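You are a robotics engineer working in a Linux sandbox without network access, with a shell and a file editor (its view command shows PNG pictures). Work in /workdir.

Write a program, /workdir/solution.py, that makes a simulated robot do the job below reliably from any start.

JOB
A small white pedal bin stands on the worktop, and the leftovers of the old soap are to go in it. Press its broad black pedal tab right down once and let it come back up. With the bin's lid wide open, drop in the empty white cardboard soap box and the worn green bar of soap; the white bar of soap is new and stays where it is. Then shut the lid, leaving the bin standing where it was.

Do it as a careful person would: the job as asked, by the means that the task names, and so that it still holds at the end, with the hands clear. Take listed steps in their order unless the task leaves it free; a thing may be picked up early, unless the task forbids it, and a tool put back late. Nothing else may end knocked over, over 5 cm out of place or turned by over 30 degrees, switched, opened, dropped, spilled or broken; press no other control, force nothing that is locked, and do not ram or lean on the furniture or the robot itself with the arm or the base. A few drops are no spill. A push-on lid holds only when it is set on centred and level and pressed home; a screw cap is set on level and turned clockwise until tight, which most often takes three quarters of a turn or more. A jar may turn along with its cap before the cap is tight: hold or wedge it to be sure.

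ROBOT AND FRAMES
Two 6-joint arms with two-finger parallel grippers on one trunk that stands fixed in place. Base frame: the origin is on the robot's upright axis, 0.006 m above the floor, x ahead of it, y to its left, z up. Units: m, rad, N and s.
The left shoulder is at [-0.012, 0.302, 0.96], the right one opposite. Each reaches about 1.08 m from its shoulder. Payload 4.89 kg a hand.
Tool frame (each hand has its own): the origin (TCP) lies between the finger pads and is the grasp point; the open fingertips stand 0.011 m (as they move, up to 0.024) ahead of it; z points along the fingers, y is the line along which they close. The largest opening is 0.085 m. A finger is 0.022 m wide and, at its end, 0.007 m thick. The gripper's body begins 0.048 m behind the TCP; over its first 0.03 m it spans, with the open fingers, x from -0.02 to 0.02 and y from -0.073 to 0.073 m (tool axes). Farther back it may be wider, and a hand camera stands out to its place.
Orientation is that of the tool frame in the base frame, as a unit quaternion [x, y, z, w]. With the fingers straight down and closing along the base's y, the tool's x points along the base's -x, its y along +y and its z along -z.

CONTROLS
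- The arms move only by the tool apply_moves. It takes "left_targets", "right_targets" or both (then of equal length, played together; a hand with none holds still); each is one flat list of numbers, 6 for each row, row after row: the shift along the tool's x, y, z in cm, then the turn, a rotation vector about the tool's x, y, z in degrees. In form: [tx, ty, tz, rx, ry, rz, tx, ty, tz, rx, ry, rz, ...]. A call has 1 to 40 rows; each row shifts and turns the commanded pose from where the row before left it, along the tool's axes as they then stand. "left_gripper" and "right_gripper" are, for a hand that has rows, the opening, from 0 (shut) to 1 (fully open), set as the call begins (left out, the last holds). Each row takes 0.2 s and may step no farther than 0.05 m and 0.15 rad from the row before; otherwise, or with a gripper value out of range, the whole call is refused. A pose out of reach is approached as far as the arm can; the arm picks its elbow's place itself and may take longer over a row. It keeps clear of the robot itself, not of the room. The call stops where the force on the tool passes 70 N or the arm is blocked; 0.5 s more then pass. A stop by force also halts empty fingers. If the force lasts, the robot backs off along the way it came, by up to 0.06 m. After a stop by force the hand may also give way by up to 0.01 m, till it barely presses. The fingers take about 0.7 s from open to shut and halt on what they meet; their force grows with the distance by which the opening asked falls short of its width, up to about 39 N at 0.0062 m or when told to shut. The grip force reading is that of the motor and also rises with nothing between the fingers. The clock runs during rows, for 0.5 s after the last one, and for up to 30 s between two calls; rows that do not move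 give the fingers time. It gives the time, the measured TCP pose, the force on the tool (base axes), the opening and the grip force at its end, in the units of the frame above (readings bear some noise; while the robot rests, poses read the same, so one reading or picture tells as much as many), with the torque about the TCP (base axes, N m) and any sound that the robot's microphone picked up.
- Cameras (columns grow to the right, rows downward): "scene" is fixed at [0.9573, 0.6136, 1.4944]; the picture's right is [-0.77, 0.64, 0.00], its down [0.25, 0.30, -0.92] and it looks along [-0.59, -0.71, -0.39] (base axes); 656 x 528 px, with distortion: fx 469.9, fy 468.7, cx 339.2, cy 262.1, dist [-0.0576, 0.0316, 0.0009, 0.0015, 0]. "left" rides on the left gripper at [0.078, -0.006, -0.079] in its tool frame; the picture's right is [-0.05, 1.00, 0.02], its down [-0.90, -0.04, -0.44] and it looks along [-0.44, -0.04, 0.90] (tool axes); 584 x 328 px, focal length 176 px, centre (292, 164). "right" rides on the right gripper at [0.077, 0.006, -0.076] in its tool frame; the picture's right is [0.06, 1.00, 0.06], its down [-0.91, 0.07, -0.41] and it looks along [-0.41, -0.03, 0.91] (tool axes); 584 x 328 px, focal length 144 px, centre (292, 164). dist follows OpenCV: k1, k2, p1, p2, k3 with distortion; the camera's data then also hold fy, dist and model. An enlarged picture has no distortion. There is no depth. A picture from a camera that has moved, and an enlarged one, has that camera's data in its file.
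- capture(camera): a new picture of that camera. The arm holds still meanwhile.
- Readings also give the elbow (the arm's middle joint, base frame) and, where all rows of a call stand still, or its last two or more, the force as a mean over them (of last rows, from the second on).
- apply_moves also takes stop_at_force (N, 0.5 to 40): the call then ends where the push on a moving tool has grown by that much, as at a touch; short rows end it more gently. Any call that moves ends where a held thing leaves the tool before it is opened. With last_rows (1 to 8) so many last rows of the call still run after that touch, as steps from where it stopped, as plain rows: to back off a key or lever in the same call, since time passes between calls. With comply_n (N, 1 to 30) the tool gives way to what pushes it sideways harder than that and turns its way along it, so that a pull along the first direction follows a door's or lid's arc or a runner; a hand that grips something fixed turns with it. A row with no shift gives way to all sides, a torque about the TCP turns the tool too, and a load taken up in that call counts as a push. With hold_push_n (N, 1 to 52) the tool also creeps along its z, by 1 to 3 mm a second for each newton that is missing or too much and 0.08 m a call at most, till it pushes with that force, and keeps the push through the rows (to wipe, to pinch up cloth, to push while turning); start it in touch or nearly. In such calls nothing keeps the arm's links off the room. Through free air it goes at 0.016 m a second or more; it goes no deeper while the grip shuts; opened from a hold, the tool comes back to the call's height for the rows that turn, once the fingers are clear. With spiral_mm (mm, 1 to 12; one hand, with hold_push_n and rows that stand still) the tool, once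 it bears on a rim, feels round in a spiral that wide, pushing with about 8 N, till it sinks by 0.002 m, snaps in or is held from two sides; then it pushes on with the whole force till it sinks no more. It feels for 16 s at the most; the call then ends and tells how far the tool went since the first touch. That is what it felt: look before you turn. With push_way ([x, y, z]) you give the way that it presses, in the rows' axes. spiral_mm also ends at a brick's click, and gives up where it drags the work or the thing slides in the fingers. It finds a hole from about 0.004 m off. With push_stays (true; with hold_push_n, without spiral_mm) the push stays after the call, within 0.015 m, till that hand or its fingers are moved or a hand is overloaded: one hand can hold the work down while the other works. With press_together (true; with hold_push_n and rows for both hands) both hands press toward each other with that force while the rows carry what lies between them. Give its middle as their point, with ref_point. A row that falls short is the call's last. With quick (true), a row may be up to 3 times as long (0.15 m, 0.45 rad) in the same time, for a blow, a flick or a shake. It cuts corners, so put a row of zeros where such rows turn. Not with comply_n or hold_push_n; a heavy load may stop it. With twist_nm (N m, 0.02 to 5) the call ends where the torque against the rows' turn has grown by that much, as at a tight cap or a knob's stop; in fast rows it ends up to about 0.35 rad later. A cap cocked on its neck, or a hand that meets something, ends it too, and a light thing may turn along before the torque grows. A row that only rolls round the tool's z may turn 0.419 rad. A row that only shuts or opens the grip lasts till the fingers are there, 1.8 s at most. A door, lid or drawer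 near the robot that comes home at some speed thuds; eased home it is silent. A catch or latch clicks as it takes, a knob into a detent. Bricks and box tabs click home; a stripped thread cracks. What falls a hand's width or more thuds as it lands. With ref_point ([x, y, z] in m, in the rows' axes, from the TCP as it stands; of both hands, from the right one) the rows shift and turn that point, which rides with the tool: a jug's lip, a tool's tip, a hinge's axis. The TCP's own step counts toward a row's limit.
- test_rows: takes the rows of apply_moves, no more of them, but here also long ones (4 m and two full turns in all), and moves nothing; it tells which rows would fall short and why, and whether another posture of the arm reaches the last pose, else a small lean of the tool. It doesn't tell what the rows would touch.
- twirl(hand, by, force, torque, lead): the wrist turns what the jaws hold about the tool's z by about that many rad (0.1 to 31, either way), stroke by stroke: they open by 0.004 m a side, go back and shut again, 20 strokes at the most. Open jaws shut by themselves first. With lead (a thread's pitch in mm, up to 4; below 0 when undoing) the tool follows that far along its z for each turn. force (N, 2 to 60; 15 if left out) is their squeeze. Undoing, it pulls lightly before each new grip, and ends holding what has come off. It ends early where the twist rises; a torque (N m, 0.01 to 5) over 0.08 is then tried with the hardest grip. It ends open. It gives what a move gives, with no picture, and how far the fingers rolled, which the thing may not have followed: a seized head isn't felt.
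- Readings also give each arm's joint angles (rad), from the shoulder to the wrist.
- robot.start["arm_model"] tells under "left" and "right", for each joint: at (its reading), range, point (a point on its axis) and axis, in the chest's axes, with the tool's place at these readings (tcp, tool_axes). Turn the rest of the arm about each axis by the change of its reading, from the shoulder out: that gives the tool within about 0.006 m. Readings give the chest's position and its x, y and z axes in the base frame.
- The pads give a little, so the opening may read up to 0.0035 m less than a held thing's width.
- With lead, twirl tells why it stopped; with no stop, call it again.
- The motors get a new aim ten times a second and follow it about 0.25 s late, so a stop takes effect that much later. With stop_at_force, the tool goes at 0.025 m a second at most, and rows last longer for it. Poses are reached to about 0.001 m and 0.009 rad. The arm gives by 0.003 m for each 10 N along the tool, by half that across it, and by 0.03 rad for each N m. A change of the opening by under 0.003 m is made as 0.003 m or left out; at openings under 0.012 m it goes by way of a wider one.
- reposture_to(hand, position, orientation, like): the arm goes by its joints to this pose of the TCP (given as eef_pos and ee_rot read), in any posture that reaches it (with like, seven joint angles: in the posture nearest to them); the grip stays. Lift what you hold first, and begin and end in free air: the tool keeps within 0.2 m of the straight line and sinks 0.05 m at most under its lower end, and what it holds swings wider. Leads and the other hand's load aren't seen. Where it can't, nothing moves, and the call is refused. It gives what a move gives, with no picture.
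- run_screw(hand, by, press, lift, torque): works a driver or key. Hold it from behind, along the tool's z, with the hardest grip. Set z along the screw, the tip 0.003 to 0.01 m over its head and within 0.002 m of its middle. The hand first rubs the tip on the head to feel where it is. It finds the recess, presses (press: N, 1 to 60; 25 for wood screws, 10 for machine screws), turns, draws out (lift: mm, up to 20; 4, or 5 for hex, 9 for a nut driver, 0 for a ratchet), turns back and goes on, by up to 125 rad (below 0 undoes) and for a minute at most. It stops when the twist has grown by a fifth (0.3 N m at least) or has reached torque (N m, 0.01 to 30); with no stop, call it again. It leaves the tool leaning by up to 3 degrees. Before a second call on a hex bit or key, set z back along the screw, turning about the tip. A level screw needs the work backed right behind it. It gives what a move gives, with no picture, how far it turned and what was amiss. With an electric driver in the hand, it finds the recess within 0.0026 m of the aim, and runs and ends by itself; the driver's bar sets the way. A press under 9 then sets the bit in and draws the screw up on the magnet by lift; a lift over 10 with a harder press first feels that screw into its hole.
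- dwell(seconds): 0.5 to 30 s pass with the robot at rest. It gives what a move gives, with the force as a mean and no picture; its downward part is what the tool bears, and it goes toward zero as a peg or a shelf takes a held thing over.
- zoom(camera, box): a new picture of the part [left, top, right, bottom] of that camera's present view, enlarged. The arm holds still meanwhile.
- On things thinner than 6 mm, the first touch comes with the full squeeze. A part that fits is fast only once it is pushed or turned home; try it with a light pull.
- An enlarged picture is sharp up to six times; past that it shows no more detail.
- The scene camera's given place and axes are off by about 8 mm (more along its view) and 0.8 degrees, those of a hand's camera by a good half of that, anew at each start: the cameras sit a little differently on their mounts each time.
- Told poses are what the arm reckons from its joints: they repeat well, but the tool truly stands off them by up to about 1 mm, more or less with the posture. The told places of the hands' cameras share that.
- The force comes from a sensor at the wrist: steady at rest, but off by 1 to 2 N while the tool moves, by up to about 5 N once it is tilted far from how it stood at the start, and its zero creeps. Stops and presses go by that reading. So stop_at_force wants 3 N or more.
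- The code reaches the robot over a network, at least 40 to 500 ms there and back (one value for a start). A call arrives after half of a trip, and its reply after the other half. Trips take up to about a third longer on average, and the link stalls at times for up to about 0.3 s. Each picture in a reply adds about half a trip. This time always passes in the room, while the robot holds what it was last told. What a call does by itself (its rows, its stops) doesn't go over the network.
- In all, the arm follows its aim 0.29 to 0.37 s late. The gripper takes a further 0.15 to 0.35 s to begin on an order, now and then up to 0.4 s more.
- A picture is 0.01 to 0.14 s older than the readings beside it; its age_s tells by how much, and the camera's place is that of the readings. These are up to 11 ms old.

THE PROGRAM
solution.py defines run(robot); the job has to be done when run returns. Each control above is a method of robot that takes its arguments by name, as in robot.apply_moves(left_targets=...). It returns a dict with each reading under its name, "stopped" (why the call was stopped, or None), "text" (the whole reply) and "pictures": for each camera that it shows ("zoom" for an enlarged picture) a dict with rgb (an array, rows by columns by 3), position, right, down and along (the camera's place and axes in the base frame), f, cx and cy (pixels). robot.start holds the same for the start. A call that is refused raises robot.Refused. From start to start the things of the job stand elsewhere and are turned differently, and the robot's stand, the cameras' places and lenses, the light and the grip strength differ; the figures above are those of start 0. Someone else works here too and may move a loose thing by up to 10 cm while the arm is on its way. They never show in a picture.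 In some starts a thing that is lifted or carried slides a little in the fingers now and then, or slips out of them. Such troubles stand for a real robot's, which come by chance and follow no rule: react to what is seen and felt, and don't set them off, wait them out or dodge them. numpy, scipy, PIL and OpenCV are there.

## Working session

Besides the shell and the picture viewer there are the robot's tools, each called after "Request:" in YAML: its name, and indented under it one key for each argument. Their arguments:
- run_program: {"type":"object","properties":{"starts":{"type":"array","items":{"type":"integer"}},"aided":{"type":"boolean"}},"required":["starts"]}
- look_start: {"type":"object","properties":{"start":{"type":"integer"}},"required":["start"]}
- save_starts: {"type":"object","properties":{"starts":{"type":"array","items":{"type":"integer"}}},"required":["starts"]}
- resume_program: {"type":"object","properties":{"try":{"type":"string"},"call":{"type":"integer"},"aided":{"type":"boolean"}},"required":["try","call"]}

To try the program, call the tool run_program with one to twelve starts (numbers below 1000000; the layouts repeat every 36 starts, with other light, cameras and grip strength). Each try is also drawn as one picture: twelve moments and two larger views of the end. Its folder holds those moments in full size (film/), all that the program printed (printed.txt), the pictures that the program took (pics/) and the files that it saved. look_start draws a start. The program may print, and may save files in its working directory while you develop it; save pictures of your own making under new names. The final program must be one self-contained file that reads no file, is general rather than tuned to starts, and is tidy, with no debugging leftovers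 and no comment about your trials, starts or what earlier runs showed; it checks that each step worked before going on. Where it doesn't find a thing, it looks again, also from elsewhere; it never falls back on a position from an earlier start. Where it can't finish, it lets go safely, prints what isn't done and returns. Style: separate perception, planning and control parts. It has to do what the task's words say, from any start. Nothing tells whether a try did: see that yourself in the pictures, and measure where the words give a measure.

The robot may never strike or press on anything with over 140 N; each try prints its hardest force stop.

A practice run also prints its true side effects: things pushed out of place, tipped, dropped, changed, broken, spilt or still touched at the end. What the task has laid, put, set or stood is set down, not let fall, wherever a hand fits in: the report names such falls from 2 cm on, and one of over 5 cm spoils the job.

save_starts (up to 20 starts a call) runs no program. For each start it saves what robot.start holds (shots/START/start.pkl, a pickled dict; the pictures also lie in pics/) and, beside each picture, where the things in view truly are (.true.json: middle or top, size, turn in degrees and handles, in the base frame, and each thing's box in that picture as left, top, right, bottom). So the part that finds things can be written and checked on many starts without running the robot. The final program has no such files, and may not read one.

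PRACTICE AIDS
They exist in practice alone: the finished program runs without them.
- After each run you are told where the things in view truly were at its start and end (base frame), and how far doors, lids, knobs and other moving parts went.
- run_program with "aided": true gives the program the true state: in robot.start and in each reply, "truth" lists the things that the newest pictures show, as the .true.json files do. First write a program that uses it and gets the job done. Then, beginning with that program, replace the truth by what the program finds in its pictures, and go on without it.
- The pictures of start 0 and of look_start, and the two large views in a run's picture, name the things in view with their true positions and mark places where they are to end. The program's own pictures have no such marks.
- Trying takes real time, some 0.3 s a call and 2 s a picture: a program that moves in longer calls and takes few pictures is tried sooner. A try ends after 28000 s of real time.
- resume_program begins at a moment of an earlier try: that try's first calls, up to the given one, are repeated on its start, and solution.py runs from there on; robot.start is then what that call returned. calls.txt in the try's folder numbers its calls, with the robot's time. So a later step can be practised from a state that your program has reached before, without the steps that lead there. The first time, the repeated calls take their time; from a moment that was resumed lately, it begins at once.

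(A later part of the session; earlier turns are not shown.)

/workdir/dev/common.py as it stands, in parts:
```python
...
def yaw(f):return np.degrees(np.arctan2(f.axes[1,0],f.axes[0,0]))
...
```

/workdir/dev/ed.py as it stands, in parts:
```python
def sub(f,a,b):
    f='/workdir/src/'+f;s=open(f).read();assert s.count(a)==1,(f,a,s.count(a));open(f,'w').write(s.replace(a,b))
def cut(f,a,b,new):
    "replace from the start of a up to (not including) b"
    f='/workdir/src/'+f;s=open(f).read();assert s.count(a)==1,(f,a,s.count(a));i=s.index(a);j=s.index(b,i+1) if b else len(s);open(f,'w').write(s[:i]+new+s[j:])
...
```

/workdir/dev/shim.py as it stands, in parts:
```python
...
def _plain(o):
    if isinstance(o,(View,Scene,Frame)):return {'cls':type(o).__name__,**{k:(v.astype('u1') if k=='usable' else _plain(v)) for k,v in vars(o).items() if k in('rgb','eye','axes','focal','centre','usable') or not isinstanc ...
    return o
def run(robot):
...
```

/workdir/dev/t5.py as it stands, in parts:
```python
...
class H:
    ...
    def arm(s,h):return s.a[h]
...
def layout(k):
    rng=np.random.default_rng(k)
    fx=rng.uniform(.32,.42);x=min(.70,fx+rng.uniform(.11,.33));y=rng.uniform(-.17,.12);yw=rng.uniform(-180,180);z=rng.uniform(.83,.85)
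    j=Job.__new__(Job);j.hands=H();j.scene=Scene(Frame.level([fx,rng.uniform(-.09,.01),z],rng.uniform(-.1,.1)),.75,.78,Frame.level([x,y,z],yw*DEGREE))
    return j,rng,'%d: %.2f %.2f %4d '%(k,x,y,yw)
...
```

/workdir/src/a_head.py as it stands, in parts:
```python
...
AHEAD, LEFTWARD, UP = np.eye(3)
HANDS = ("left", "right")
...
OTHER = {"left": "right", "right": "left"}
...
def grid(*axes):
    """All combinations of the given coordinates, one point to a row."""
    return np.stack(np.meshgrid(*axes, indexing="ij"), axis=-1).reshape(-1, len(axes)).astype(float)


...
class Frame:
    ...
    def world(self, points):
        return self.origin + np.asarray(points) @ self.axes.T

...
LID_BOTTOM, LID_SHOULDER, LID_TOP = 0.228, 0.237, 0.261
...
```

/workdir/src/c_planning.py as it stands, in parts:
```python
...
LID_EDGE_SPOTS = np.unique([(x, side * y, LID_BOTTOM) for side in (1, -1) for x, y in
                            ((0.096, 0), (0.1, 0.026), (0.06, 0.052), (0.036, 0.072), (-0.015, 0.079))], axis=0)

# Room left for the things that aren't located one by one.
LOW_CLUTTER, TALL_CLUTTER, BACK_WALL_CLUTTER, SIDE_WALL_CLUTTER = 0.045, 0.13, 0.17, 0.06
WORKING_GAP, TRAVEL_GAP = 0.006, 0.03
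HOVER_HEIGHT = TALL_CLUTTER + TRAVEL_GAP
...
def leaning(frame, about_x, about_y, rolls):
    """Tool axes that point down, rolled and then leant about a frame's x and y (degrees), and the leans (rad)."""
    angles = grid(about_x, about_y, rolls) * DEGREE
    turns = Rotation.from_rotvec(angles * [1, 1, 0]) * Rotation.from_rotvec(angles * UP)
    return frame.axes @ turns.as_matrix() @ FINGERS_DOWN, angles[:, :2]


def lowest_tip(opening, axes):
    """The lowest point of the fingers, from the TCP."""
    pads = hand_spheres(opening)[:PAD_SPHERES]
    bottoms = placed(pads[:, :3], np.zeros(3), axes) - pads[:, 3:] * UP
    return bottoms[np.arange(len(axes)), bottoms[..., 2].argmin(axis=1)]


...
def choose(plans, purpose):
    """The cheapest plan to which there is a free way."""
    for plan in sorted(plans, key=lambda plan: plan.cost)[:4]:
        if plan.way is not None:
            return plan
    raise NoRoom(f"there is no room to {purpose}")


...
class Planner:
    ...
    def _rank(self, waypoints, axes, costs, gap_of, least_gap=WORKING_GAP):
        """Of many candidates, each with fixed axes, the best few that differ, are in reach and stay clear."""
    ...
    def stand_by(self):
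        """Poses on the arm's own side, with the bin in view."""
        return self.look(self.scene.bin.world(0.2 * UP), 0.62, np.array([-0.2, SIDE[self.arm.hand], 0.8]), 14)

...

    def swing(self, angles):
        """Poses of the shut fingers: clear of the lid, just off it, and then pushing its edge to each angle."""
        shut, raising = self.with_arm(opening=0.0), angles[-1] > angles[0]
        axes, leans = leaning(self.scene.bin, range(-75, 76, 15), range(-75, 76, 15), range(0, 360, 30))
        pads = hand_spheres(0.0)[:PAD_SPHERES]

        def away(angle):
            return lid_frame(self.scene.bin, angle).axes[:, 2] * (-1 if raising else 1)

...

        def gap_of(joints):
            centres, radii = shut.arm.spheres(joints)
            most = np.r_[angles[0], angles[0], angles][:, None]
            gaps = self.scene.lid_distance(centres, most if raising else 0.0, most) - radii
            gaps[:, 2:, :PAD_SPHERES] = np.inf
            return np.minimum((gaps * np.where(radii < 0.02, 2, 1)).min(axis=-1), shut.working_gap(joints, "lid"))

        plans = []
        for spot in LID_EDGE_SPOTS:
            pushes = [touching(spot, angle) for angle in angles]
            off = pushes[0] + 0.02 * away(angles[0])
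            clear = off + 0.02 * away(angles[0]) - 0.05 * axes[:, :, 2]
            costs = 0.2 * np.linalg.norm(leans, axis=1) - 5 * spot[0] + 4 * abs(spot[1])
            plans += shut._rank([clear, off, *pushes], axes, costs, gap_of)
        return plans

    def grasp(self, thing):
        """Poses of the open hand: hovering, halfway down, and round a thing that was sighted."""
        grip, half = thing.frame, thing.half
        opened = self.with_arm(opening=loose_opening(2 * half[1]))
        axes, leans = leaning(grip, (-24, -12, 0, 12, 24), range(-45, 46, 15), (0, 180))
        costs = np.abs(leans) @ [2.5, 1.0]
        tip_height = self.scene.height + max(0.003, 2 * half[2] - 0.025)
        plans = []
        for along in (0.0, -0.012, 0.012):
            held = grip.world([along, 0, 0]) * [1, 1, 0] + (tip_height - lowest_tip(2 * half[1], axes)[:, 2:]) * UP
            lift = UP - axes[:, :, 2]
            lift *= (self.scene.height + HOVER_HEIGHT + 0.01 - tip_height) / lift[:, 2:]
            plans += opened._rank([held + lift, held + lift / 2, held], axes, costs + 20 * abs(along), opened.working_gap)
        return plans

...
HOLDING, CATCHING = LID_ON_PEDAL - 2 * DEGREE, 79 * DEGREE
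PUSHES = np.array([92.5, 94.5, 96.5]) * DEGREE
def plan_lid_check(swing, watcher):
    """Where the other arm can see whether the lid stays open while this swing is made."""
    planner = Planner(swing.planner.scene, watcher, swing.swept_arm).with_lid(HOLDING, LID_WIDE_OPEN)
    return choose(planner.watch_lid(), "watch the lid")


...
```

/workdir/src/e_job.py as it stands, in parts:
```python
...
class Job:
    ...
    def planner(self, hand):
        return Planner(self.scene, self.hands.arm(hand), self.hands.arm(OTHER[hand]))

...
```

Request:
run_program:
  starts: [8,9,11,12,16]
  aided: true

```text
start 8: the program crashed; ended at 284 s after 82 calls; force stops 0; side effects: none; picture: runs/013_start8/film.png
truly, at the start (base frame, m): pedal middle [0.586, -0.182, 0.877], turned to -0.0 degrees (shut 0.0, open 6.0); pedal bin lid middle [0.566, -0.066, 1.081], turned to -0.0 degrees (shut 0.0, open 94.0); empty soap box middle [0.542, 0.296, 0.862], turned 80.0 degrees; pedal bin middle [0.566, -0.064, 0.951], turned 10.0 degrees; bar of soap middle [0.516, -0.303, 0.849], turned -94.0 degrees
truly, at the end (base frame, m): pedal middle [0.586, -0.182, 0.877], turned to -0.0 degrees (shut 0.0, open 6.0); pedal bin lid middle [0.566, -0.066, 1.081], turned to -0.0 degrees (shut 0.0, open 94.0); empty soap box middle [0.577, -0.048, 0.886], turned 52.0 degrees; pedal bin middle [0.566, -0.064, 0.951], turned 10.0 degrees; bar of soap middle [0.576, -0.03, 0.907], turned -36.0 degrees
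truly, parts that move: pedal turns from 0 (shut) to 6 (open) degrees: -0 at the start, -0 to 6.5 on the way, -0 at the end; pedal bin lid turns from 0 (shut) to 94 (open) degrees: -0 at the start, -0 to 94 on the way, -0 at the end; top left wash counter drawer slides from 0 (shut) to 605 (open) mm: 0 at the start, 0 to 0 on the way, 0 at the end; second left wash counter drawer slides from 0 (shut) to 605 (open) mm: 0 at the start, 0 to 0 on the way, 0 at the end; left wall cabinet door turns from 0 (shut) to 108 (open) degrees: 0 at the start, 0 to 0 on the way, 0 at the end; top right wash counter drawer slides from 0 (shut) to 605 (open) mm: 0 at the start, 0 to 0 on the way, 0 at the end; right wash counter cupboard door turns from 0 (shut) to 94 (open) degrees: 0 at the start, 0 to 0 on the way, 0 at the end
The soap box and the green soap are in the bin, and its lid is shut.
Traceback (most recent call last):
  File "solution.py", line 1641, in run
    pickle.dump([{k:_plain(v) for k,v in e.items()} for e in _LOG],open('views.pkl','wb'));print('cpu',round(time.process_time()),'pics',len(_LOG))
    ~~~~~~~~~~~^^^^^^^^^^^^^^^^^^^^^^^^^^^^^^^^^^^^^^^^^^^^^^^^^^^^^^^^^^^^^^^^^^^^^^^^^^^
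_pickle.PicklingError: Can't pickle <class '<run_path>.Frame'>: import of module '<run_path>' failed

start 9: the program crashed; ended at 355 s after 133 calls; force stops 0; side effects: none; picture: runs/013_start9/film.png
truly, at the start (base frame, m): pedal middle [0.692, 0.143, 0.875], turned to -0.0 degrees (shut 0.0, open 6.0); pedal bin lid middle [0.659, 0.029, 1.079], turned to -0.0 degrees (shut 0.0, open 94.0); empty soap box middle [0.517, 0.351, 0.859], turned 43.0 degrees; pedal bin middle [0.659, 0.027, 0.948], turned 164.0 degrees; bar of soap middle [0.603, -0.375, 0.847], turned 53.0 degrees
truly, at the end (base frame, m): pedal middle [0.692, 0.143, 0.875], turned to -0.0 degrees (shut 0.0, open 6.0); pedal bin lid middle [0.627, -0.084, 1.16], turned to 94.0 degrees (shut 0.0, open 94.0); empty soap box middle [0.666, 0.026, 0.883], turned 7.0 degrees; pedal bin middle [0.659, 0.027, 0.948], turned 164.0 degrees; bar of soap middle [0.642, -0.397, 0.847], turned 65.0 degrees; measuring jug middle [0.708, -0.438, 0.898], turned -104.0 degrees; wiping rag middle [0.701, -0.173, 0.841], its own corners [[0.769, -0.1, 0.837], [0.759, -0.246, 0.839], [0.729, -0.25, 0.837], [0.754, -0.107, 0.845]], 54% lying open; glass cloth middle [0.738, -0.627, 0.839], its own corners [[0.799, -0.673, 0.837], [0.801, -0.668, 0.839], [0.798, -0.668, 0.84], [0.795, -0.672, 0.842]], 27% lying open; top right wash counter drawer middle [0.705, -0.525, 0.722], slid to 0.0 (shut 0.0, open 0.605); washing up bowl middle [0.958, -0.563, 0.896], turned -86.0 degrees
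truly, parts that move: pedal turns from 0 (shut) to 6 (open) degrees: -0 at the start, -0 to 6.5 on the way, -0 at the end; pedal bin lid turns from 0 (shut) to 94 (open) degrees: -0 at the start, -0 to 94 on the way, 94 at the end; top left wash counter drawer slides from 0 (shut) to 605 (open) mm: 0 at the start, 0 to 0 on the way, 0 at the end; second left wash counter drawer slides from 0 (shut) to 605 (open) mm: 0 at the start, 0 to 0 on the way, 0 at the end; left wash counter cupboard door turns from 0 (shut) to 94 (open) degrees: 0 at the start, 0 to 0 on the way, 0 at the end; top right wash counter drawer slides from 0 (shut) to 605 (open) mm: 0 at the start, 0 to 0 on the way, 0 at the end; second right wash counter drawer slides from 0 (shut) to 605 (open) mm: -0 at the start, -0 to -0 on the way, -0 at the end; third right wash counter drawer slides from 0 (shut) to 605 (open) mm: 0 at the start, 0 to 0 on the way, 0 at the end
Trying again, as the fingers didn't close on the soap box.
Trying again, as the green soap didn't land in the bin.
Trying again, as the fingers didn't close on the green soap.
Trying again, as the fingers didn't close on the green soap.
Trying again, as the fingers didn't close on the green soap.
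Trying again, as the fingers didn't close on the green soap.
Stopping, as the fingers didn't close on the green soap. Not done: drop the green soap in, shut the lid.
Traceback (most recent call last):
  File "solution.py", line 1641, in run
    pickle.dump([{k:_plain(v) for k,v in e.items()} for e in _LOG],open('views.pkl','wb'));print('cpu',round(time.process_time()),'pics',len(_LOG))
    ~~~~~~~~~~~^^^^^^^^^^^^^^^^^^^^^^^^^^^^^^^^^^^^^^^^^^^^^^^^^^^^^^^^^^^^^^^^^^^^^^^^^^^
_pickle.PicklingError: Can't pickle <class '<run_path>.Frame'>: import of module '<run_path>' failed

start 11: the program crashed; ended at 236 s after 81 calls; force stops 0; side effects: none; picture: runs/013_start11/film.png
truly, at the start (base frame, m): pedal middle [0.403, -0.135, 0.87], turned to -0.0 degrees (shut 0.0, open 6.0); pedal bin lid middle [0.474, -0.04, 1.074], turned to -0.0 degrees (shut 0.0, open 94.0); empty soap box middle [0.51, 0.324, 0.855], turned -40.0 degrees; pedal bin middle [0.475, -0.039, 0.944], turned -37.0 degrees; bar of soap middle [0.402, -0.447, 0.842], turned 112.0 degrees
truly, at the end (base frame, m): pedal middle [0.403, -0.135, 0.87], turned to -0.0 degrees (shut 0.0, open 6.0); pedal bin lid middle [0.474, -0.04, 1.074], turned to -0.0 degrees (shut 0.0, open 94.0); empty soap box middle [0.502, -0.023, 0.879], turned -58.0 degrees; pedal bin middle [0.475, -0.039, 0.944], turned -37.0 degrees; bar of soap middle [0.45, -0.067, 0.866], turned 90.0 degrees
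truly, parts that move: pedal turns from 0 (shut) to 6 (open) degrees: -0 at the start, -0 to 6.5 on the way, -0 at the end; pedal bin lid turns from 0 (shut) to 94 (open) degrees: -0 at the start, -0 to 94 on the way, -0 at the end; right wash counter cupboard door turns from 0 (shut) to 94 (open) degrees: 0 at the start, 0 to 0 on the way, 0 at the end; top left wash counter drawer slides from 0 (shut) to 605 (open) mm: 0 at the start, 0 to 0 on the way, 0 at the end; second left wash counter drawer slides from 0 (shut) to 605 (open) mm: 0 at the start, 0 to 0 on the way, 0 at the end; top right wash counter drawer slides from 0 (shut) to 605 (open) mm: 0 at the start, 0 to 0 on the way, 0 at the end; second right wash counter drawer slides from 0 (shut) to 605 (open) mm: -0 at the start, -0 to -0 on the way, -0 at the end
The soap box and the green soap are in the bin, and its lid is shut.
Traceback (most recent call last):
  File "solution.py", line 1641, in run
    pickle.dump([{k:_plain(v) for k,v in e.items()} for e in _LOG],open('views.pkl','wb'));print('cpu',round(time.process_time()),'pics',len(_LOG))
    ~~~~~~~~~~~^^^^^^^^^^^^^^^^^^^^^^^^^^^^^^^^^^^^^^^^^^^^^^^^^^^^^^^^^^^^^^^^^^^^^^^^^^^
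_pickle.PicklingError: Can't pickle <class '<run_path>.Frame'>: import of module '<run_path>' failed

start 12: the program crashed; ended at 249 s after 95 calls; force stops 0; side effects: none; picture: runs/013_start12/film.png
truly, at the start (base frame, m): pedal middle [0.457, -0.112, 0.873], turned to -0.0 degrees (shut 0.0, open 6.0); pedal bin lid middle [0.565, -0.064, 1.077], turned to -0.0 degrees (shut 0.0, open 94.0); empty soap box middle [0.538, 0.334, 0.858], turned -88.0 degrees; pedal bin middle [0.566, -0.064, 0.947], turned -66.0 degrees; bar of soap middle [0.528, -0.565, 0.845], turned -77.0 degrees
truly, at the end (base frame, m): pedal middle [0.457, -0.112, 0.873], turned to -0.0 degrees (shut 0.0, open 6.0); pedal bin lid middle [0.565, -0.064, 1.077], turned to -0.0 degrees (shut 0.0, open 94.0); empty soap box middle [0.59, -0.068, 0.882], turned -115.0 degrees; pedal bin middle [0.566, -0.063, 0.947], turned -66.0 degrees; bar of soap middle [0.536, -0.037, 0.869], turned -104.0 degrees
truly, parts that move: pedal turns from 0 (shut) to 6 (open) degrees: -0 at the start, -0 to 6.5 on the way, -0 at the end; pedal bin lid turns from 0 (shut) to 94 (open) degrees: -0 at the start, -0 to 92 on the way, -0 at the end; right wall cabinet door turns from 0 (shut) to 108 (open) degrees: 0 at the start, 0 to 0 on the way, 0 at the end; right wash counter cupboard door turns from 0 (shut) to 94 (open) degrees: 0 at the start, 0 to 0 on the way, 0 at the end; top left wash counter drawer slides from 0 (shut) to 605 (open) mm: 0 at the start, 0 to 0 on the way, 0 at the end; second left wash counter drawer slides from 0 (shut) to 605 (open) mm: 0 at the start, 0 to 0 on the way, 0 at the end; top right wash counter drawer slides from 0 (shut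) to 605 (open) mm: 0 at the start, 0 to 0 on the way, 0 at the end; second right wash counter drawer slides from 0 (shut) to 605 (open) mm: -0 at the start, -0 to -0 on the way, -0 at the end
Trying again, as the soap box didn't land in the bin.
The soap box and the green soap are in the bin, and its lid is shut.
Traceback (most recent call last):
  File "solution.py", line 1641, in run
    pickle.dump([{k:_plain(v) for k,v in e.items()} for e in _LOG],open('views.pkl','wb'));print('cpu',round(time.process_time()),'pics',len(_LOG))
    ~~~~~~~~~~~^^^^^^^^^^^^^^^^^^^^^^^^^^^^^^^^^^^^^^^^^^^^^^^^^^^^^^^^^^^^^^^^^^^^^^^^^^^
_pickle.PicklingError: Can't pickle <class '<run_path>.Frame'>: import of module '<run_path>' failed

start 16: the program crashed; ended at 261 s after 83 calls; force stops 0; side effects: none; picture: runs/013_start16/film.png
truly, at the start (base frame, m): pedal middle [0.419, -0.102, 0.875], turned to -0.0 degrees (shut 0.0, open 6.0); pedal bin lid middle [0.535, -0.128, 1.079], turned to -0.0 degrees (shut 0.0, open 94.0); empty soap box middle [0.505, 0.137, 0.859], turned 83.0 degrees; pedal bin middle [0.536, -0.128, 0.948], turned -103.0 degrees; bar of soap middle [0.573, -0.477, 0.847], turned -41.0 degrees
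truly, at the end (base frame, m): pedal middle [0.419, -0.102, 0.875], turned to -0.0 degrees (shut 0.0, open 6.0); pedal bin lid middle [0.535, -0.128, 1.079], turned to -0.0 degrees (shut 0.0, open 94.0); empty soap box middle [0.567, -0.124, 0.883], turned 97.0 degrees; pedal bin middle [0.536, -0.128, 0.948], turned -103.0 degrees; bar of soap middle [0.491, -0.161, 0.871], turned -57.0 degrees
truly, parts that move: pedal turns from 0 (shut) to 6 (open) degrees: -0 at the start, -0 to 6.5 on the way, -0 at the end; pedal bin lid turns from 0 (shut) to 94 (open) degrees: -0 at the start, -0 to 94 on the way, -0 at the end; right wash counter cupboard door turns from 0 (shut) to 94 (open) degrees: 0 at the start, 0 to 0 on the way, 0 at the end; left wash counter cupboard door turns from 0 (shut) to 94 (open) degrees: 0 at the start, 0 to 0 on the way, 0 at the end; top right wash counter drawer slides from 0 (shut) to 605 (open) mm: 0 at the start, 0 to 0 on the way, 0 at the end; second right wash counter drawer slides from 0 (shut) to 605 (open) mm: -0 at the start, -0 to -0 on the way, -0 at the end; third right wash counter drawer slides from 0 (shut) to 605 (open) mm: 0 at the start, 0 to 0 on the way, 0 at the end
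The soap box and the green soap are in the bin, and its lid is shut.
Traceback (most recent call last):
  File "solution.py", line 1641, in run
    pickle.dump([{k:_plain(v) for k,v in e.items()} for e in _LOG],open('views.pkl','wb'));print('cpu',round(time.process_time()),'pics',len(_LOG))
    ~~~~~~~~~~~^^^^^^^^^^^^^^^^^^^^^^^^^^^^^^^^^^^^^^^^^^^^^^^^^^^^^^^^^^^^^^^^^^^^^^^^^^^
_pickle.PicklingError: Can't pickle <class '<run_path>.Frame'>: import of module '<run_path>' failed
```

```bash
cd /workdir; sed -i 's/^    return o$/    if isinstance(o,tuple):return tuple(_plain(v) for v in o)\n    return o/' dev/shim.py; ls runs/013_start9; grep -E "pick_up|throw_away|SIGHT|AREA" runs/013_start9/trace.txt | grep -v "look_for" | sed 's/, /,/g' | cut -c1-200 | head -60; cat dev/common.py
```

```text
calls.txt
film
film.png
pics
printed.txt
solution.py
trace.txt
views.pkl
   SIGHT the soap box ('0.86',[0.519,0.351,0.854],42,0.0175) true ([0.517,0.351,0.859],43.0,0)
   SIGHT the soap box ('0.95',[0.516,0.35,0.854],42,0.0175) true ([0.517,0.351,0.859],43.0,0)
142.7 l move<feel<pick_up 33 [0.52,0.3512,0.8648] F [-0.5,0.1,0.0] w 0.0851 0.1  
145.1 l set_opening<pick_up<throw_away 6 [0.52,0.3513,0.8649] F [-0.4,0.2,0.0] w 0.0592 0.1  
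147.6 l set_opening<pick_up<throw_away 6 [0.52,0.3513,0.8649] F [-0.7,0.0,0.1] w 0.0851 0.0  
149.8 l move<pick_up<throw_away 7 [0.5182,0.3508,1.0252] F [-1.5,0.0,0.1] w 0.0851 0.0  
   SIGHT the soap box ('0.43',[0.498,0.445,0.854],45,0.0175) true ([0.495,0.446,0.859],42.0,0)
   SIGHT the soap box ('0.38',[0.494,0.437,0.854],39,0.0175) true ([0.495,0.446,0.859],42.0,0)
   SIGHT the soap box ('0.83',[0.497,0.446,0.854],39,0.0175) true ([0.495,0.446,0.859],42.0,0)
   SIGHT the soap box ('0.93',[0.497,0.445,0.854],42,0.0175) true ([0.495,0.446,0.859],42.0,0)
   SIGHT the soap box ('0.75',[0.497,0.447,0.854],39,0.0175) true ([0.495,0.446,0.859],42.0,0)
177.4 l move<feel<pick_up 33 [0.4969,0.4459,0.8648] F [-1.2,0.4,0.8] w 0.0851 0.1  
180.0 l set_opening<pick_up<throw_away 6 [0.497,0.446,0.8648] F [-1.3,0.4,1.2] w 0.0611 6.2  
182.1 l move<throw_away 7 [0.4974,0.4448,1.0253] F [-0.7,0.5,-0.7] w 0.0611 6.6  
   AREA True
   SIGHT the green soap ('0.93',[0.605,-0.374,0.847],53,0.011) true ([0.603,-0.375,0.847],53.0,0)
211.9 r set_opening<hover_over<pick_up 6 [0.6206,-0.3071,1.1169] F [-0.8,-0.7,0.2] w 0.0768 0.0  
   SIGHT the green soap ('0.91',[0.605,-0.373,0.847],51,0.011) true ([0.603,-0.375,0.847],53.0,0)
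221.4 r move<feel<pick_up 34 [0.5995,-0.3844,0.8665] F [-1.6,-0.5,0.0] w 0.0768 0.1  
224.0 r set_opening<pick_up<throw_away 6 [0.5992,-0.384,0.8674] F [-2.0,0.1,2.2] w 0.0477 2.8  
225.2 r move<throw_away 7 [0.5939,-0.3808,0.9204] F [-0.5,0.3,-0.1] w 0.0467 0.1 stopped in row 3 (right hand): the held thing left the tool; the commanded pose is now the measured one 
229.4 r move<let_go<throw_away 5 [0.5834,-0.3732,1.0321] F [-2.4,0.3,0.1] w 0.0728 0.0  
   SIGHT the green soap ('0.93',[0.611,-0.378,0.847],54,0.011) true ([0.61,-0.38,0.847],54.0,9)
   SIGHT the green soap ('0.97',[0.61,-0.378,0.847],54,0.011) true ([0.61,-0.38,0.847],54.0,9)
240.0 r set_opening<hover_over<pick_up 6 [0.5885,-0.3092,1.1187] F [-0.9,-0.5,-0.2] w 0.0768 0.1  
   SIGHT the green soap ('0.95',[0.612,-0.379,0.847],53,0.011) true ([0.61,-0.38,0.847],54.0,9)
251.1 r move<feel<pick_up 36 [0.6096,-0.3788,0.8705] F [-2.2,0.2,0.2] w 0.0768 0.1  
253.6 r set_opening<pick_up<throw_away 6 [0.6096,-0.3789,0.8704] F [-2.4,0.4,0.4] w 0.0467 0.1  
256.1 r set_opening<pick_up<throw_away 6 [0.6096,-0.3789,0.8704] F [-2.5,0.6,0.4] w 0.0768 0.1  
258.3 r move<pick_up<throw_away 7 [0.582,-0.3567,1.0373] F [-1.5,0.3,-0.4] w 0.0768 0.0  
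   SIGHT the green soap ('0.95',[0.618,-0.384,0.847],56,0.011) true ([0.618,-0.386,0.847],55.0,9)
266.3 r set_opening<hover_over<pick_up 6 [0.5891,-0.3105,1.1201] F [-1.5,0.7,-1.3] w 0.0768 0.0  
   SIGHT the green soap ('0.92',[0.62,-0.384,0.847],55,0.011) true ([0.618,-0.386,0.847],55.0,9)
277.2 r move<feel<pick_up 35 [0.6105,-0.3935,0.8703] F [-2.4,1.3,-0.2] w 0.0768 0.1  
279.8 r set_opening<pick_up<throw_away 6 [0.6105,-0.3935,0.8702] F [-2.2,1.4,-0.1] w 0.0467 0.1  
282.4 r set_opening<pick_up<throw_away 6 [0.6105,-0.3935,0.8702] F [-2.5,1.0,-0.2] w 0.0768 0.0  
284.5 r move<pick_up<throw_away 7 [0.5819,-0.374,1.0376] F [-1.7,0.3,-0.3] w 0.0768 0.0  
   SIGHT the green soap ('0.95',[0.626,-0.388,0.847],57,0.011) true ([0.626,-0.391,0.847],57.0,9)
292.8 r set_opening<hover_over<pick_up 6 [0.5965,-0.3149,1.1197] F [-0.7,0.5,-0.4] w 0.0768 0.0  
   SIGHT the green soap ('0.97',[0.625,-0.392,0.847],57,0.011) true ([0.626,-0.391,0.847],57.0,9)
308.6 r move<feel<pick_up 36 [0.6179,-0.3975,0.8717] F [-2.6,0.5,0.0] w 0.0768 0.1  
311.2 r set_opening<pick_up<throw_away 6 [0.6179,-0.3975,0.8716] F [-2.5,0.4,-0.3] w 0.0467 0.0  
313.8 r set_opening<pick_up<throw_away 6 [0.6179,-0.3975,0.8716] F [-2.7,0.6,-0.2] w 0.0768 0.1  
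315.9 r move<pick_up<throw_away 7 [0.5768,-0.3982,1.0381] F [-2.2,0.6,-1.5] w 0.0768 0.0  
   SIGHT the green soap ('0.96',[0.632,-0.395,0.847],60,0.011) true ([0.634,-0.394,0.847],61.0,9)
322.4 r set_opening<hover_over<pick_up 6 [0.612,-0.4587,1.1196] F [-1.6,0.9,-1.0] w 0.0768 0.1  
   SIGHT the green soap ('0.97',[0.633,-0.396,0.847],61,0.011) true ([0.634,-0.394,0.847],61.0,9)
331.9 r move<feel<pick_up 35 [0.6243,-0.4054,0.8728] F [-4.0,0.5,0.3] w 0.0768 0.0  
334.2 r set_opening<pick_up<throw_away 6 [0.6246,-0.4052,0.8717] F [-2.7,-0.1,0.3] w 0.0467 0.1  
336.8 r set_opening<pick_up<throw_away 6 [0.6246,-0.4052,0.8717] F [-2.7,0.0,0.4] w 0.0768 0.1  
338.9 r move<pick_up<throw_away 7 [0.5854,-0.4079,1.0377] F [-2.3,0.6,-1.1] w 0.0768 0.1  
   SIGHT the green soap ('0.97',[0.64,-0.399,0.847],65,0.011) true ([0.642,-0.397,0.847],65.0,9)
345.4 r set_opening<hover_over<pick_up 6 [0.6182,-0.4667,1.12] F [-1.1,0.3,-1.2] w 0.0768 0.0  
   SIGHT the green soap ('0.94',[0.641,-0.399,0.847],65,0.011) true ([0.642,-0.397,0.847],65.0,9)
353.1 r move<feel<pick_up 34 [0.6422,-0.3988,0.9096] F [-0.6,-0.3,1.4] w 0.0771 0.1 stopped in row 26 (right hand): the force on the tool changed by as much as was asked; the commanded pose now lies o
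354.8 r move<pick_up<throw_away 5 [0.6384,-0.3989,1.0272] F [-1.0,0.4,-0.6] w 0.0768 0.0  
import pickle,glob,sys,time,os
sys.path.insert(0,'/workdir/dev');from mont import mont
for _f in sorted(glob.glob('/workdir/src/[a-e]_*.py')):exec(compile(open(_f).read(),_f,'exec'))
def tool_of(p,h):
    S=p['state'];return Frame(np.array(S[h+'_eef_pos']),Rotation.from_quat(S[h+'_ee_rot']).as_matrix())
def true_bin(T):
    t=T['pedal bin'];return Frame.level([*t['centre'][:2],t['foot_top_z'][0]],(t['yaw']-90)*DEGREE)
def yaw(f):return np.degrees(np.arctan2(f.axes[1,0],f.axes[0,0]))
def err(f,t,m=360):return np.round(np.r_[(f.origin-t.origin)*1000,(yaw(f)-yaw(t)+m/2)%m-m/2],1).tolist()
def draw(v,*outs):
    im=(255*(v.rgb/255.)**0.7).astype('u1')
    for o in outs:
        for a in v.project(o.ends):cv2.line(im,*[tuple(np.round(np.clip(x,-1e4,1e4)*16).astype(int).tolist()) for x in (a[0]*.7+a[1]*.3,a[0]*.3+a[1]*.7)],(255,0,0),1,cv2.LINE_AA,4)
    return im
def draw_sup(v,o,blur=1.3,step=STRONG_EDGE,k=1):
    im=(255*(v.rgb/255.)**0.6).astype('u1');im=cv2.resize(im,None,fx=k,fy=k,interpolation=cv2.INTER_CUBIC)
    S=v.support(o.ends,o.signed,blur,step)
    for a,s in zip((v.project(o.ends)+.5)*k-.5,S):
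        c=(0,255,0) if s>0.45 else (255,255,0) if s>0.15 else (0,128,255) if s>-0.15 else (255,0,0)
        cv2.line(im,*[tuple(np.round(np.clip(x,-1e4,1e4)*16).astype(int).tolist()) for x in (a[0]*.8+a[1]*.2,a[0]*.2+a[1]*.8)],c,1,cv2.LINE_AA,4)
    return im
def _obj(o):
    if isinstance(o,dict) and 'cls' in o:
        d={k:_obj(v) for k,v in o.items() if k!='cls'}
        if o['cls']=='View':
            v=View(dict(rgb=d['rgb'],position=d['eye'],right=d['axes'][:,0],down=d['axes'][:,1],along=d['axes'][:,2],f=d['focal'],cx=d['centre'][0]+.5,cy=d['centre'][1]+.5));v.usable=d['usable'].astype('f4');return v
        d.setdefault('half_width',0.78);C=globals()[o['cls']];return C(**{k:v for k,v in d.items() if k in C.__dataclass_fields__})
    return o
def load(d,pat=''):
    import re
    return [dict({k:_obj(v) for k,v in e.items()},i=i,run=d[5:]) for i,e in enumerate(pickle.load(open(d+'/views.pkl','rb'))) if re.search(pat,e['tag'])]
def true_box(T):
    t=T['empty soap box'];f=Frame.level(t['centre'],t['yaw']*DEGREE);return f.shifted(-0.006*UP)
def old_views(tags):
    "views of the early survey runs with masks"
    for f in sorted(glob.glob('runs/007_*/log.pkl'))+sorted(glob.glob('runs/005_*/log.pkl')):
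        P={p['tag']:p for p in pickle.load(open(f,'rb'))};T=P['start']['truth'];tb=true_bin(T)
        for tag in tags:
            if tag not in P:continue
            p=P[tag];h=p['cam'];sh=0
            if 'fingers_'+h in P:
                q=P['fingers_'+h];tool=tool_of(q,h);sh=tool.axes@measure_camera_shift(View(q),tool,q['state'][h+'_width']).frame.origin
            v=View(p,sh);R=turn(UP,np.pi)@FINGERS_DOWN;S=hand_spheres(.085);v.mask_spheres(v.eye+(S[:,:3]-CAMERA_PLACE)@R.T,S[:,3]+.002);mask_bin(v,tb,0)
            yield dict(view=v,truth=T,run=f[5:-8],tag=tag,z=tb.origin[2],all=p['truth'],i=0)
def boxset():
    for e in pickle.load(open('dev/boxset.pkl','rb')):
        e['view']=v=_obj(e['view']);P=v.on_level(grid((20,564),(20,308)),e['z']);c=v.on_level(v.centre,e['z'])
        e['region']=np.c_[np.maximum(P.min(0),c-.36)[:2],np.minimum(P.max(0),c+.36)[:2]];e['box']=t=true_box(e['truth']);e['seen']=v.shows(t.world(BOXP)).mean()
        e['name']='%s %d %s'%(e['run'][1:].replace('_start','s'),e['i'],e['tag'][:6]);yield e
def crop(v,im,P,n=160):
    p=v.project(P);c=p.mean(0);r=np.ptp(p,axis=0).max()*.75;M=np.array([[n/2/r,0,n/2-c[0]*n/2/r],[0,n/2/r,n/2-c[1]*n/2/r]]);return cv2.warpAffine(im,M,(n,n),flags=cv2.INTER_AREA),M
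BOXP=grid(np.linspace(-.06,.06,5),(-.031,0,.031),(-.0175,.0175))
def true_soap(T):
    t=T['bar of soap'];return Frame.level(t['centre'],t['yaw']*DEGREE)
SOAPP=corners(np.array([-SOAP_HALF,SOAP_HALF]))
```

```bash
cd /workdir; grep -E "pick_up|throw_away|SIGHT|AREA|drop_in|LID" runs/013_start12/trace.txt | grep -v "look_for" | sed 's/, /,/g' | cut -c1-200 | head -40
```

```text
   LID 68.0 true 68.2 pedal 6.5 binerr [-1.8 -2.2  3.7]
   LID 94.0 true 91.9 pedal -0.0 binerr [-1.8 -2.2  2.1]
   SIGHT the soap box ('0.96',[0.536,0.334,0.854],93,0.0175) true ([0.538,0.334,0.858],92.0,0)
   SIGHT the soap box ('0.88',[0.537,0.33,0.854],93,0.0175) true ([0.538,0.334,0.858],92.0,0)
121.0 l move<feel<pick_up 33 [0.5366,0.3338,0.8638] F [0.4,0.3,0.0] w 0.0848 0.1  
123.6 l set_opening<pick_up<throw_away 6 [0.5365,0.3338,0.864] F [0.0,0.1,1.1] w 0.0616 6.2  
125.6 l move<throw_away 7 [0.5364,0.3342,1.0226] F [0.2,-0.1,-0.1] w 0.0588 0.1 stopped in row 7 (left hand): the held thing left the tool; the commanded pose is now the measured one 
   SIGHT the soap box ('0.90',[0.553,0.335,0.854],102,0.0175) true ([0.555,0.335,0.858],102.0,0)
   SIGHT the soap box ('0.96',[0.554,0.335,0.854],102,0.0175) true ([0.555,0.335,0.858],102.0,0)
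   SIGHT the soap box ('0.85',[0.553,0.33,0.854],102,0.0175) true ([0.555,0.335,0.858],102.0,0)
146.5 l move<feel<pick_up 34 [0.5535,0.3348,0.865] F [0.2,0.1,0.4] w 0.0848 0.0  
148.8 l set_opening<pick_up<throw_away 6 [0.5535,0.3348,0.8652] F [-0.2,0.2,0.7] w 0.0613 6.3  
151.0 l move<throw_away 7 [0.553,0.3349,1.0249] F [0.2,-0.1,-0.1] w 0.0613 5.8  
159.0 l travel<go_to<drop_in 32 [0.5623,-0.0659,1.142] F [0.3,-0.1,0.0] w 0.0613 6.3  
163.5 l move<feel<drop_in 17 [0.5645,-0.0659,1.0567] F [0.1,0.2,0.3] w 0.0613 6.3  
166.1 l set_opening<release<drop_in 6 [0.5646,-0.066,1.0567] F [0.0,0.3,0.4] w 0.0851 0.1  
167.6 l move<drop_in 4 [0.5635,-0.0656,1.1427] F [0.1,0.2,0.1] w 0.0851 0.0  
   AREA True
   SIGHT the green soap ('0.96',[0.528,-0.567,0.847],-76,0.011) true ([0.528,-0.565,0.845],103.0,0)
183.0 r set_opening<hover_over<pick_up 6 [0.5472,-0.4997,1.1212] F [-0.8,1.0,0.5] w 0.0767 0.1  
   SIGHT the green soap ('0.97',[0.529,-0.565,0.847],-76,0.011) true ([0.528,-0.565,0.845],103.0,0)
193.3 r move<feel<pick_up 34 [0.5285,-0.5678,0.8603] F [-0.2,0.9,-0.1] w 0.0767 0.0  
195.9 r set_opening<pick_up<throw_away 6 [0.5285,-0.5678,0.8607] F [-0.3,0.9,-0.1] w 0.0496 8.8  
198.0 r move<throw_away 7 [0.5282,-0.5676,1.0272] F [0.3,0.4,-1.0] w 0.0496 8.5  
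204.2 r travel<go_to<drop_in 25 [0.5648,-0.0671,1.1471] F [-0.3,0.5,-1.0] w 0.0496 8.7  
208.9 r move<feel<drop_in 18 [0.5652,-0.0675,1.0585] F [0.1,0.6,-1.0] w 0.0496 8.7  
211.2 r set_opening<release<drop_in 6 [0.5652,-0.0675,1.0586] F [-0.3,0.5,-0.3] w 0.0759 0.1  thud
212.8 r move<drop_in 4 [0.5643,-0.0663,1.1445] F [0.5,2.2,-0.2] w 0.0759 0.2  
   AREA True
   LID -0.5 true -0.0 pedal -0.0 binerr [-1.8 -3.2  2.1]
```

```bash
cd /workdir/dev; cat ed.py; cat t5.py; cat t5_body.py; cat /tmp/p1 /tmp/p2 | cut -c1-120
```

```text
def sub(f,a,b):
    f='/workdir/src/'+f;s=open(f).read();assert s.count(a)==1,(f,a,s.count(a));open(f,'w').write(s.replace(a,b))
def cut(f,a,b,new):
    "replace from the start of a up to (not including) b"
    f='/workdir/src/'+f;s=open(f).read();assert s.count(a)==1,(f,a,s.count(a));i=s.index(a);j=s.index(b,i+1) if b else len(s);open(f,'w').write(s[:i]+new+s[j:])
A,B,C,D,J='a_head.py','b_perception.py','c_planning.py','d_control.py','e_job.py'
# offline planning test over many bin poses: t5.py seed n
from common import *
def arm_at(h,p):
    a=Arm(h,np.zeros(6),0.085,NO_LOAD);return replace(a,joints=a.posture(np.multiply(p,[1,SIDE[h],1]),turn(UP,np.pi)@FINGERS_DOWN))
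class H:
    def __init__(s):s.a={h:arm_at(h,SURVEY_PLACES[0]) for h in HANDS};s.log=[]
    def arm(s,h):return s.a[h]
    def travel(s,h,P):s.log.append('%d:%.1f'%(len(P)-2,sweep(np.diff(P,axis=0)).sum()));s.set(h,joints=P[-1])
    def set(s,h,**k):s.a[h]=replace(s.a[h],**k)
    def set_opening(s,h,o):s.set(h,opening=o)
def layout(k):
    rng=np.random.default_rng(k)
    fx=rng.uniform(.32,.42);x=min(.70,fx+rng.uniform(.11,.33));y=rng.uniform(-.17,.12);yw=rng.uniform(-180,180);z=rng.uniform(.83,.85)
    j=Job.__new__(Job);j.hands=H();j.scene=Scene(Frame.level([fx,rng.uniform(-.09,.01),z],rng.uniform(-.1,.1)),.75,.78,Frame.level([x,y,z],yw*DEGREE))
    return j,rng,'%d: %.2f %.2f %4d '%(k,x,y,yw)
if __name__=='__main__':
  for k in eval(sys.argv[1]):
    j,rng,out=layout(k);h=j.hands;z=j.scene.height;t=time.time();exec(open('/workdir/dev/t5_body.py').read())
try:
    j.stand_by(*HANDS);p,w,s,c=plan_opening(map(j.planner,HANDS));P,Q=p.hand,s.hand;out+='press %s c%.1f swing c%.1f t%.0f '%(P[0],p.cost,s.cost,time.time()-t);slow=time.time()-t>15 or p.cost>2.2 or s.cost>2
    h.set(P,opening=0,joints=c.postures[0]);h.set(Q,opening=0,joints=s.postures[0]);j.scene=replace(j.scene,lid_angle=LID_WIDE_OPEN)
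    for half,hd in((BOX_RESTS[0],'left'),(SOAP_HALF,'right')):
        while 1:
            f=Frame.level(j.scene.worktop.world([rng.uniform(.04,.25),0.04+SIDE[hd]*rng.uniform(.09,.52),half[2]]),rng.uniform(0,6.3))
            if f.distance(j.scene.bin)>.18 and np.linalg.norm(j.scene.bin.local(f.origin)-[.12,0,0])>.11:break
        th=Sighting(f,1,half);hd=j.hand_for(th);out+='item '
        j.go_to(choose(j.planner(OTHER[hd]).stand_by(),'sb'));h.set(hd,opening=.085);j.go_to(choose(j.planner(hd).look(f.origin,.36),'look'));g=choose(j.planner(hd).grasp(th),'grasp');j.go_to(g);h.set(hd,load=load_spheres(th,g.poses[-1]),opening=2*half[1])
        out+='drop ';d=choose(j.planner(hd).drop(),'drop');j.go_to(d);h.set(hd,load=NO_LOAD,opening=.08)
        j.go_to(choose(j.planner(hd).look(j.scene.bin.world(0.04*UP),0.4,UP,8),'lookin'))
    out+='shut ';j.stand_by(*HANDS)
    s=choose([pl for q in HANDS for pl in j.planner(q).swing(np.linspace(LID_WIDE_OPEN,LID_ON_PEDAL,4))],'shut');h.set(s.hand,opening=0);j.go_to(s);choose(j.planner(s.hand).watch_lid(),'watch')
    if slow:print(out[:-26],flush=True)
except Setback as e:print(out+'FAIL '+str(e),flush=True)
124: 0.68 0.11   89 press l c1.0 swing c0.3 t60
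143: 0.69 -0.02   55 press l c1.1 swing c0.5 t20
169: 0.65 -0.04   74 press l c1.0 swing c0.3 t22
170: 0.70 0.08  167 press l c1.2 swing c0.2 t23
171: 0.61 -0.01  -82 press r c1.1 swing c0.3 t15
172: 0.65 0.00  -69 press r c1.0 swing c0.3 t25
182: 0.52 -0.03  -72 press r c1.1 swing c0.3 t27
184: 0.56 0.09   78 press l c1.1 swing c0.5 t63
187: 0.53 -0.02  -70 press r c1.0 swing c0.4 t24
211: 0.56 -0.11   51 press l c1.1 swing c0.3 t29
217: 0.68 0.04   56 press l c1.0 swing c0.8 t39
218: 0.66 0.06   49 press l c1.2 swing c1.3 t22
223: 0.61 0.03  -67 press r c1.0 swing c0.3 t20
228: 0.60 -0.02  -78 press r c1.1 swing c0.3 t46
236: 0.58 0.10   84 press l c1.1 swing c0.5 t19
242: 0.63 -0.05 -135 press r c1.3 swing c0.3 t17
243: 0.67 0.07  152 press l c1.2 swing c0.2 t24
251: 0.68 -0.11  -46 FAIL there is no room to work the pedal and the lid
259: 0.61 0.02   58 press l c1.1 swing c0.5 t15
265: 0.48 0.06   83 press l c1.2 swing c0.3 t19
272: 0.55 0.02   68 press l c1.1 swing c0.5 t17
```

```bash
cd /workdir/dev; python3 - <<'E'
from ed import *
cut(C,'        axes, leans = leaning(grip, (-24','        plans = []\n        for along','''        most = min(np.degrees((half[2] - 0.009) / half[1]), 15)  # sideways, so that the higher finger keeps a hold
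        axes, leans = leaning(grip, np.linspace(-most, most, 5), range(-45, 46, 15), (0, 180))
        costs = np.abs(leans) @ [2.5, 1.0]
        tips = np.maximum(0.003, 2 * half[2] - 0.025 - 2 * half[1] * np.abs(axes[:, 2:, 1]))
        heights = self.scene.height + tips - lowest_tip(2 * half[1], axes)[:, 2:]
        lift = UP - axes[:, :, 2]
        lift *= (HOVER_HEIGHT + 0.01 - tips) / lift[:, 2:]
''')
cut(C,'            held = grip.world([along','            plans += opened._rank([held','''            held = grip.world([along, 0, 0]) * [1, 1, 0] + heights * UP
''')
sub(C,'def swing(self, angles):','def swing(self, angles, spots=LID_EDGE_SPOTS):')
sub(C,'for spot in LID_EDGE_SPOTS:','for spot in spots:')
sub(C,'\n\n# Room left for','\nLID_TAB_SPOTS = grid((0.11, 0.114), (-0.026, 0, 0.026), [LID_BOTTOM])\n\n# Room left for')
E
cat > t16.py <<'E'
from t5 import *
for k in eval(sys.argv[1]):
    j,rng,out=layout(k);h=j.hands;t=time.time()
    if abs(yaw(j.scene.bin))<60:continue
    try:
        j.stand_by(*HANDS);angles=np.r_[np.linspace(0,CATCHING,7),PUSHES]
        s=choose([pl for q in HANDS for pl in j.planner(q).swing(angles,LID_TAB_SPOTS)],'lift');c=plan_lid_check(s,h.arm(OTHER[s.hand]))
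        print(out,s.hand,round(s.cost,1),(j.scene.bin.axes.T@s.poses[0].axes[:,2]).round(2),round(time.time()-t))
    except Setback as e:print(out+'FAIL '+str(e),flush=True)
E
cd ..; OMP_NUM_THREADS=1 python3 dev/t16.py 'range(24)'
```

```text
0: 0.55 -0.16 -174  left 0.6 [-0.82  0.41 -0.39] 5
1: 0.69 -0.13  161  left 0.4 [-0.63  0.63 -0.44] 4
2: 0.52 0.07 -146  right 0.7 [-0.86  0.21 -0.47] 6
4: 0.64 0.11 -150  right 0.5 [-0.87  0.   -0.5 ] 4
5: 0.69 -0.02  -77  right 0.4 [-0.71 -0.   -0.71] 5
7: 0.69 0.05  -98  right 0.4 [-0.82  0.41 -0.39] 5
8: 0.68 -0.08  103  left 0.4 [-0.86 -0.21 -0.47] 4
9: 0.58 0.00   99  left 0.5 [-0.71 -0.   -0.71] 5
10: 0.57 0.07 -126  right 0.6 [-0.86 -0.21 -0.47] 5
11: 0.55 0.00 -169  left 0.6 [-0.86  0.21 -0.47] 5
12: 0.66 -0.12 -115  right 0.5 [-0.71  0.   -0.71] 5
13: 0.70 0.07  -85  right 0.4 [-0.63  0.63 -0.44] 5
14: 0.59 0.03  129  left 0.6 [-0.7   0.23 -0.68] 5
15: 0.68 -0.07 -163  left 0.5 [-0.63  0.63 -0.44] 4
18: 0.63 -0.09 -150  left 0.6 [-0.63  0.63 -0.44] 4
19: 0.68 -0.09 -158  left 0.5 [-0.63  0.63 -0.44] 4
21: 0.64 0.04 -147  right 0.5 [-0.82 -0.41 -0.39] 4
23: 0.64 -0.13 -139  left 0.6 [-0.63  0.63 -0.44] 4
```

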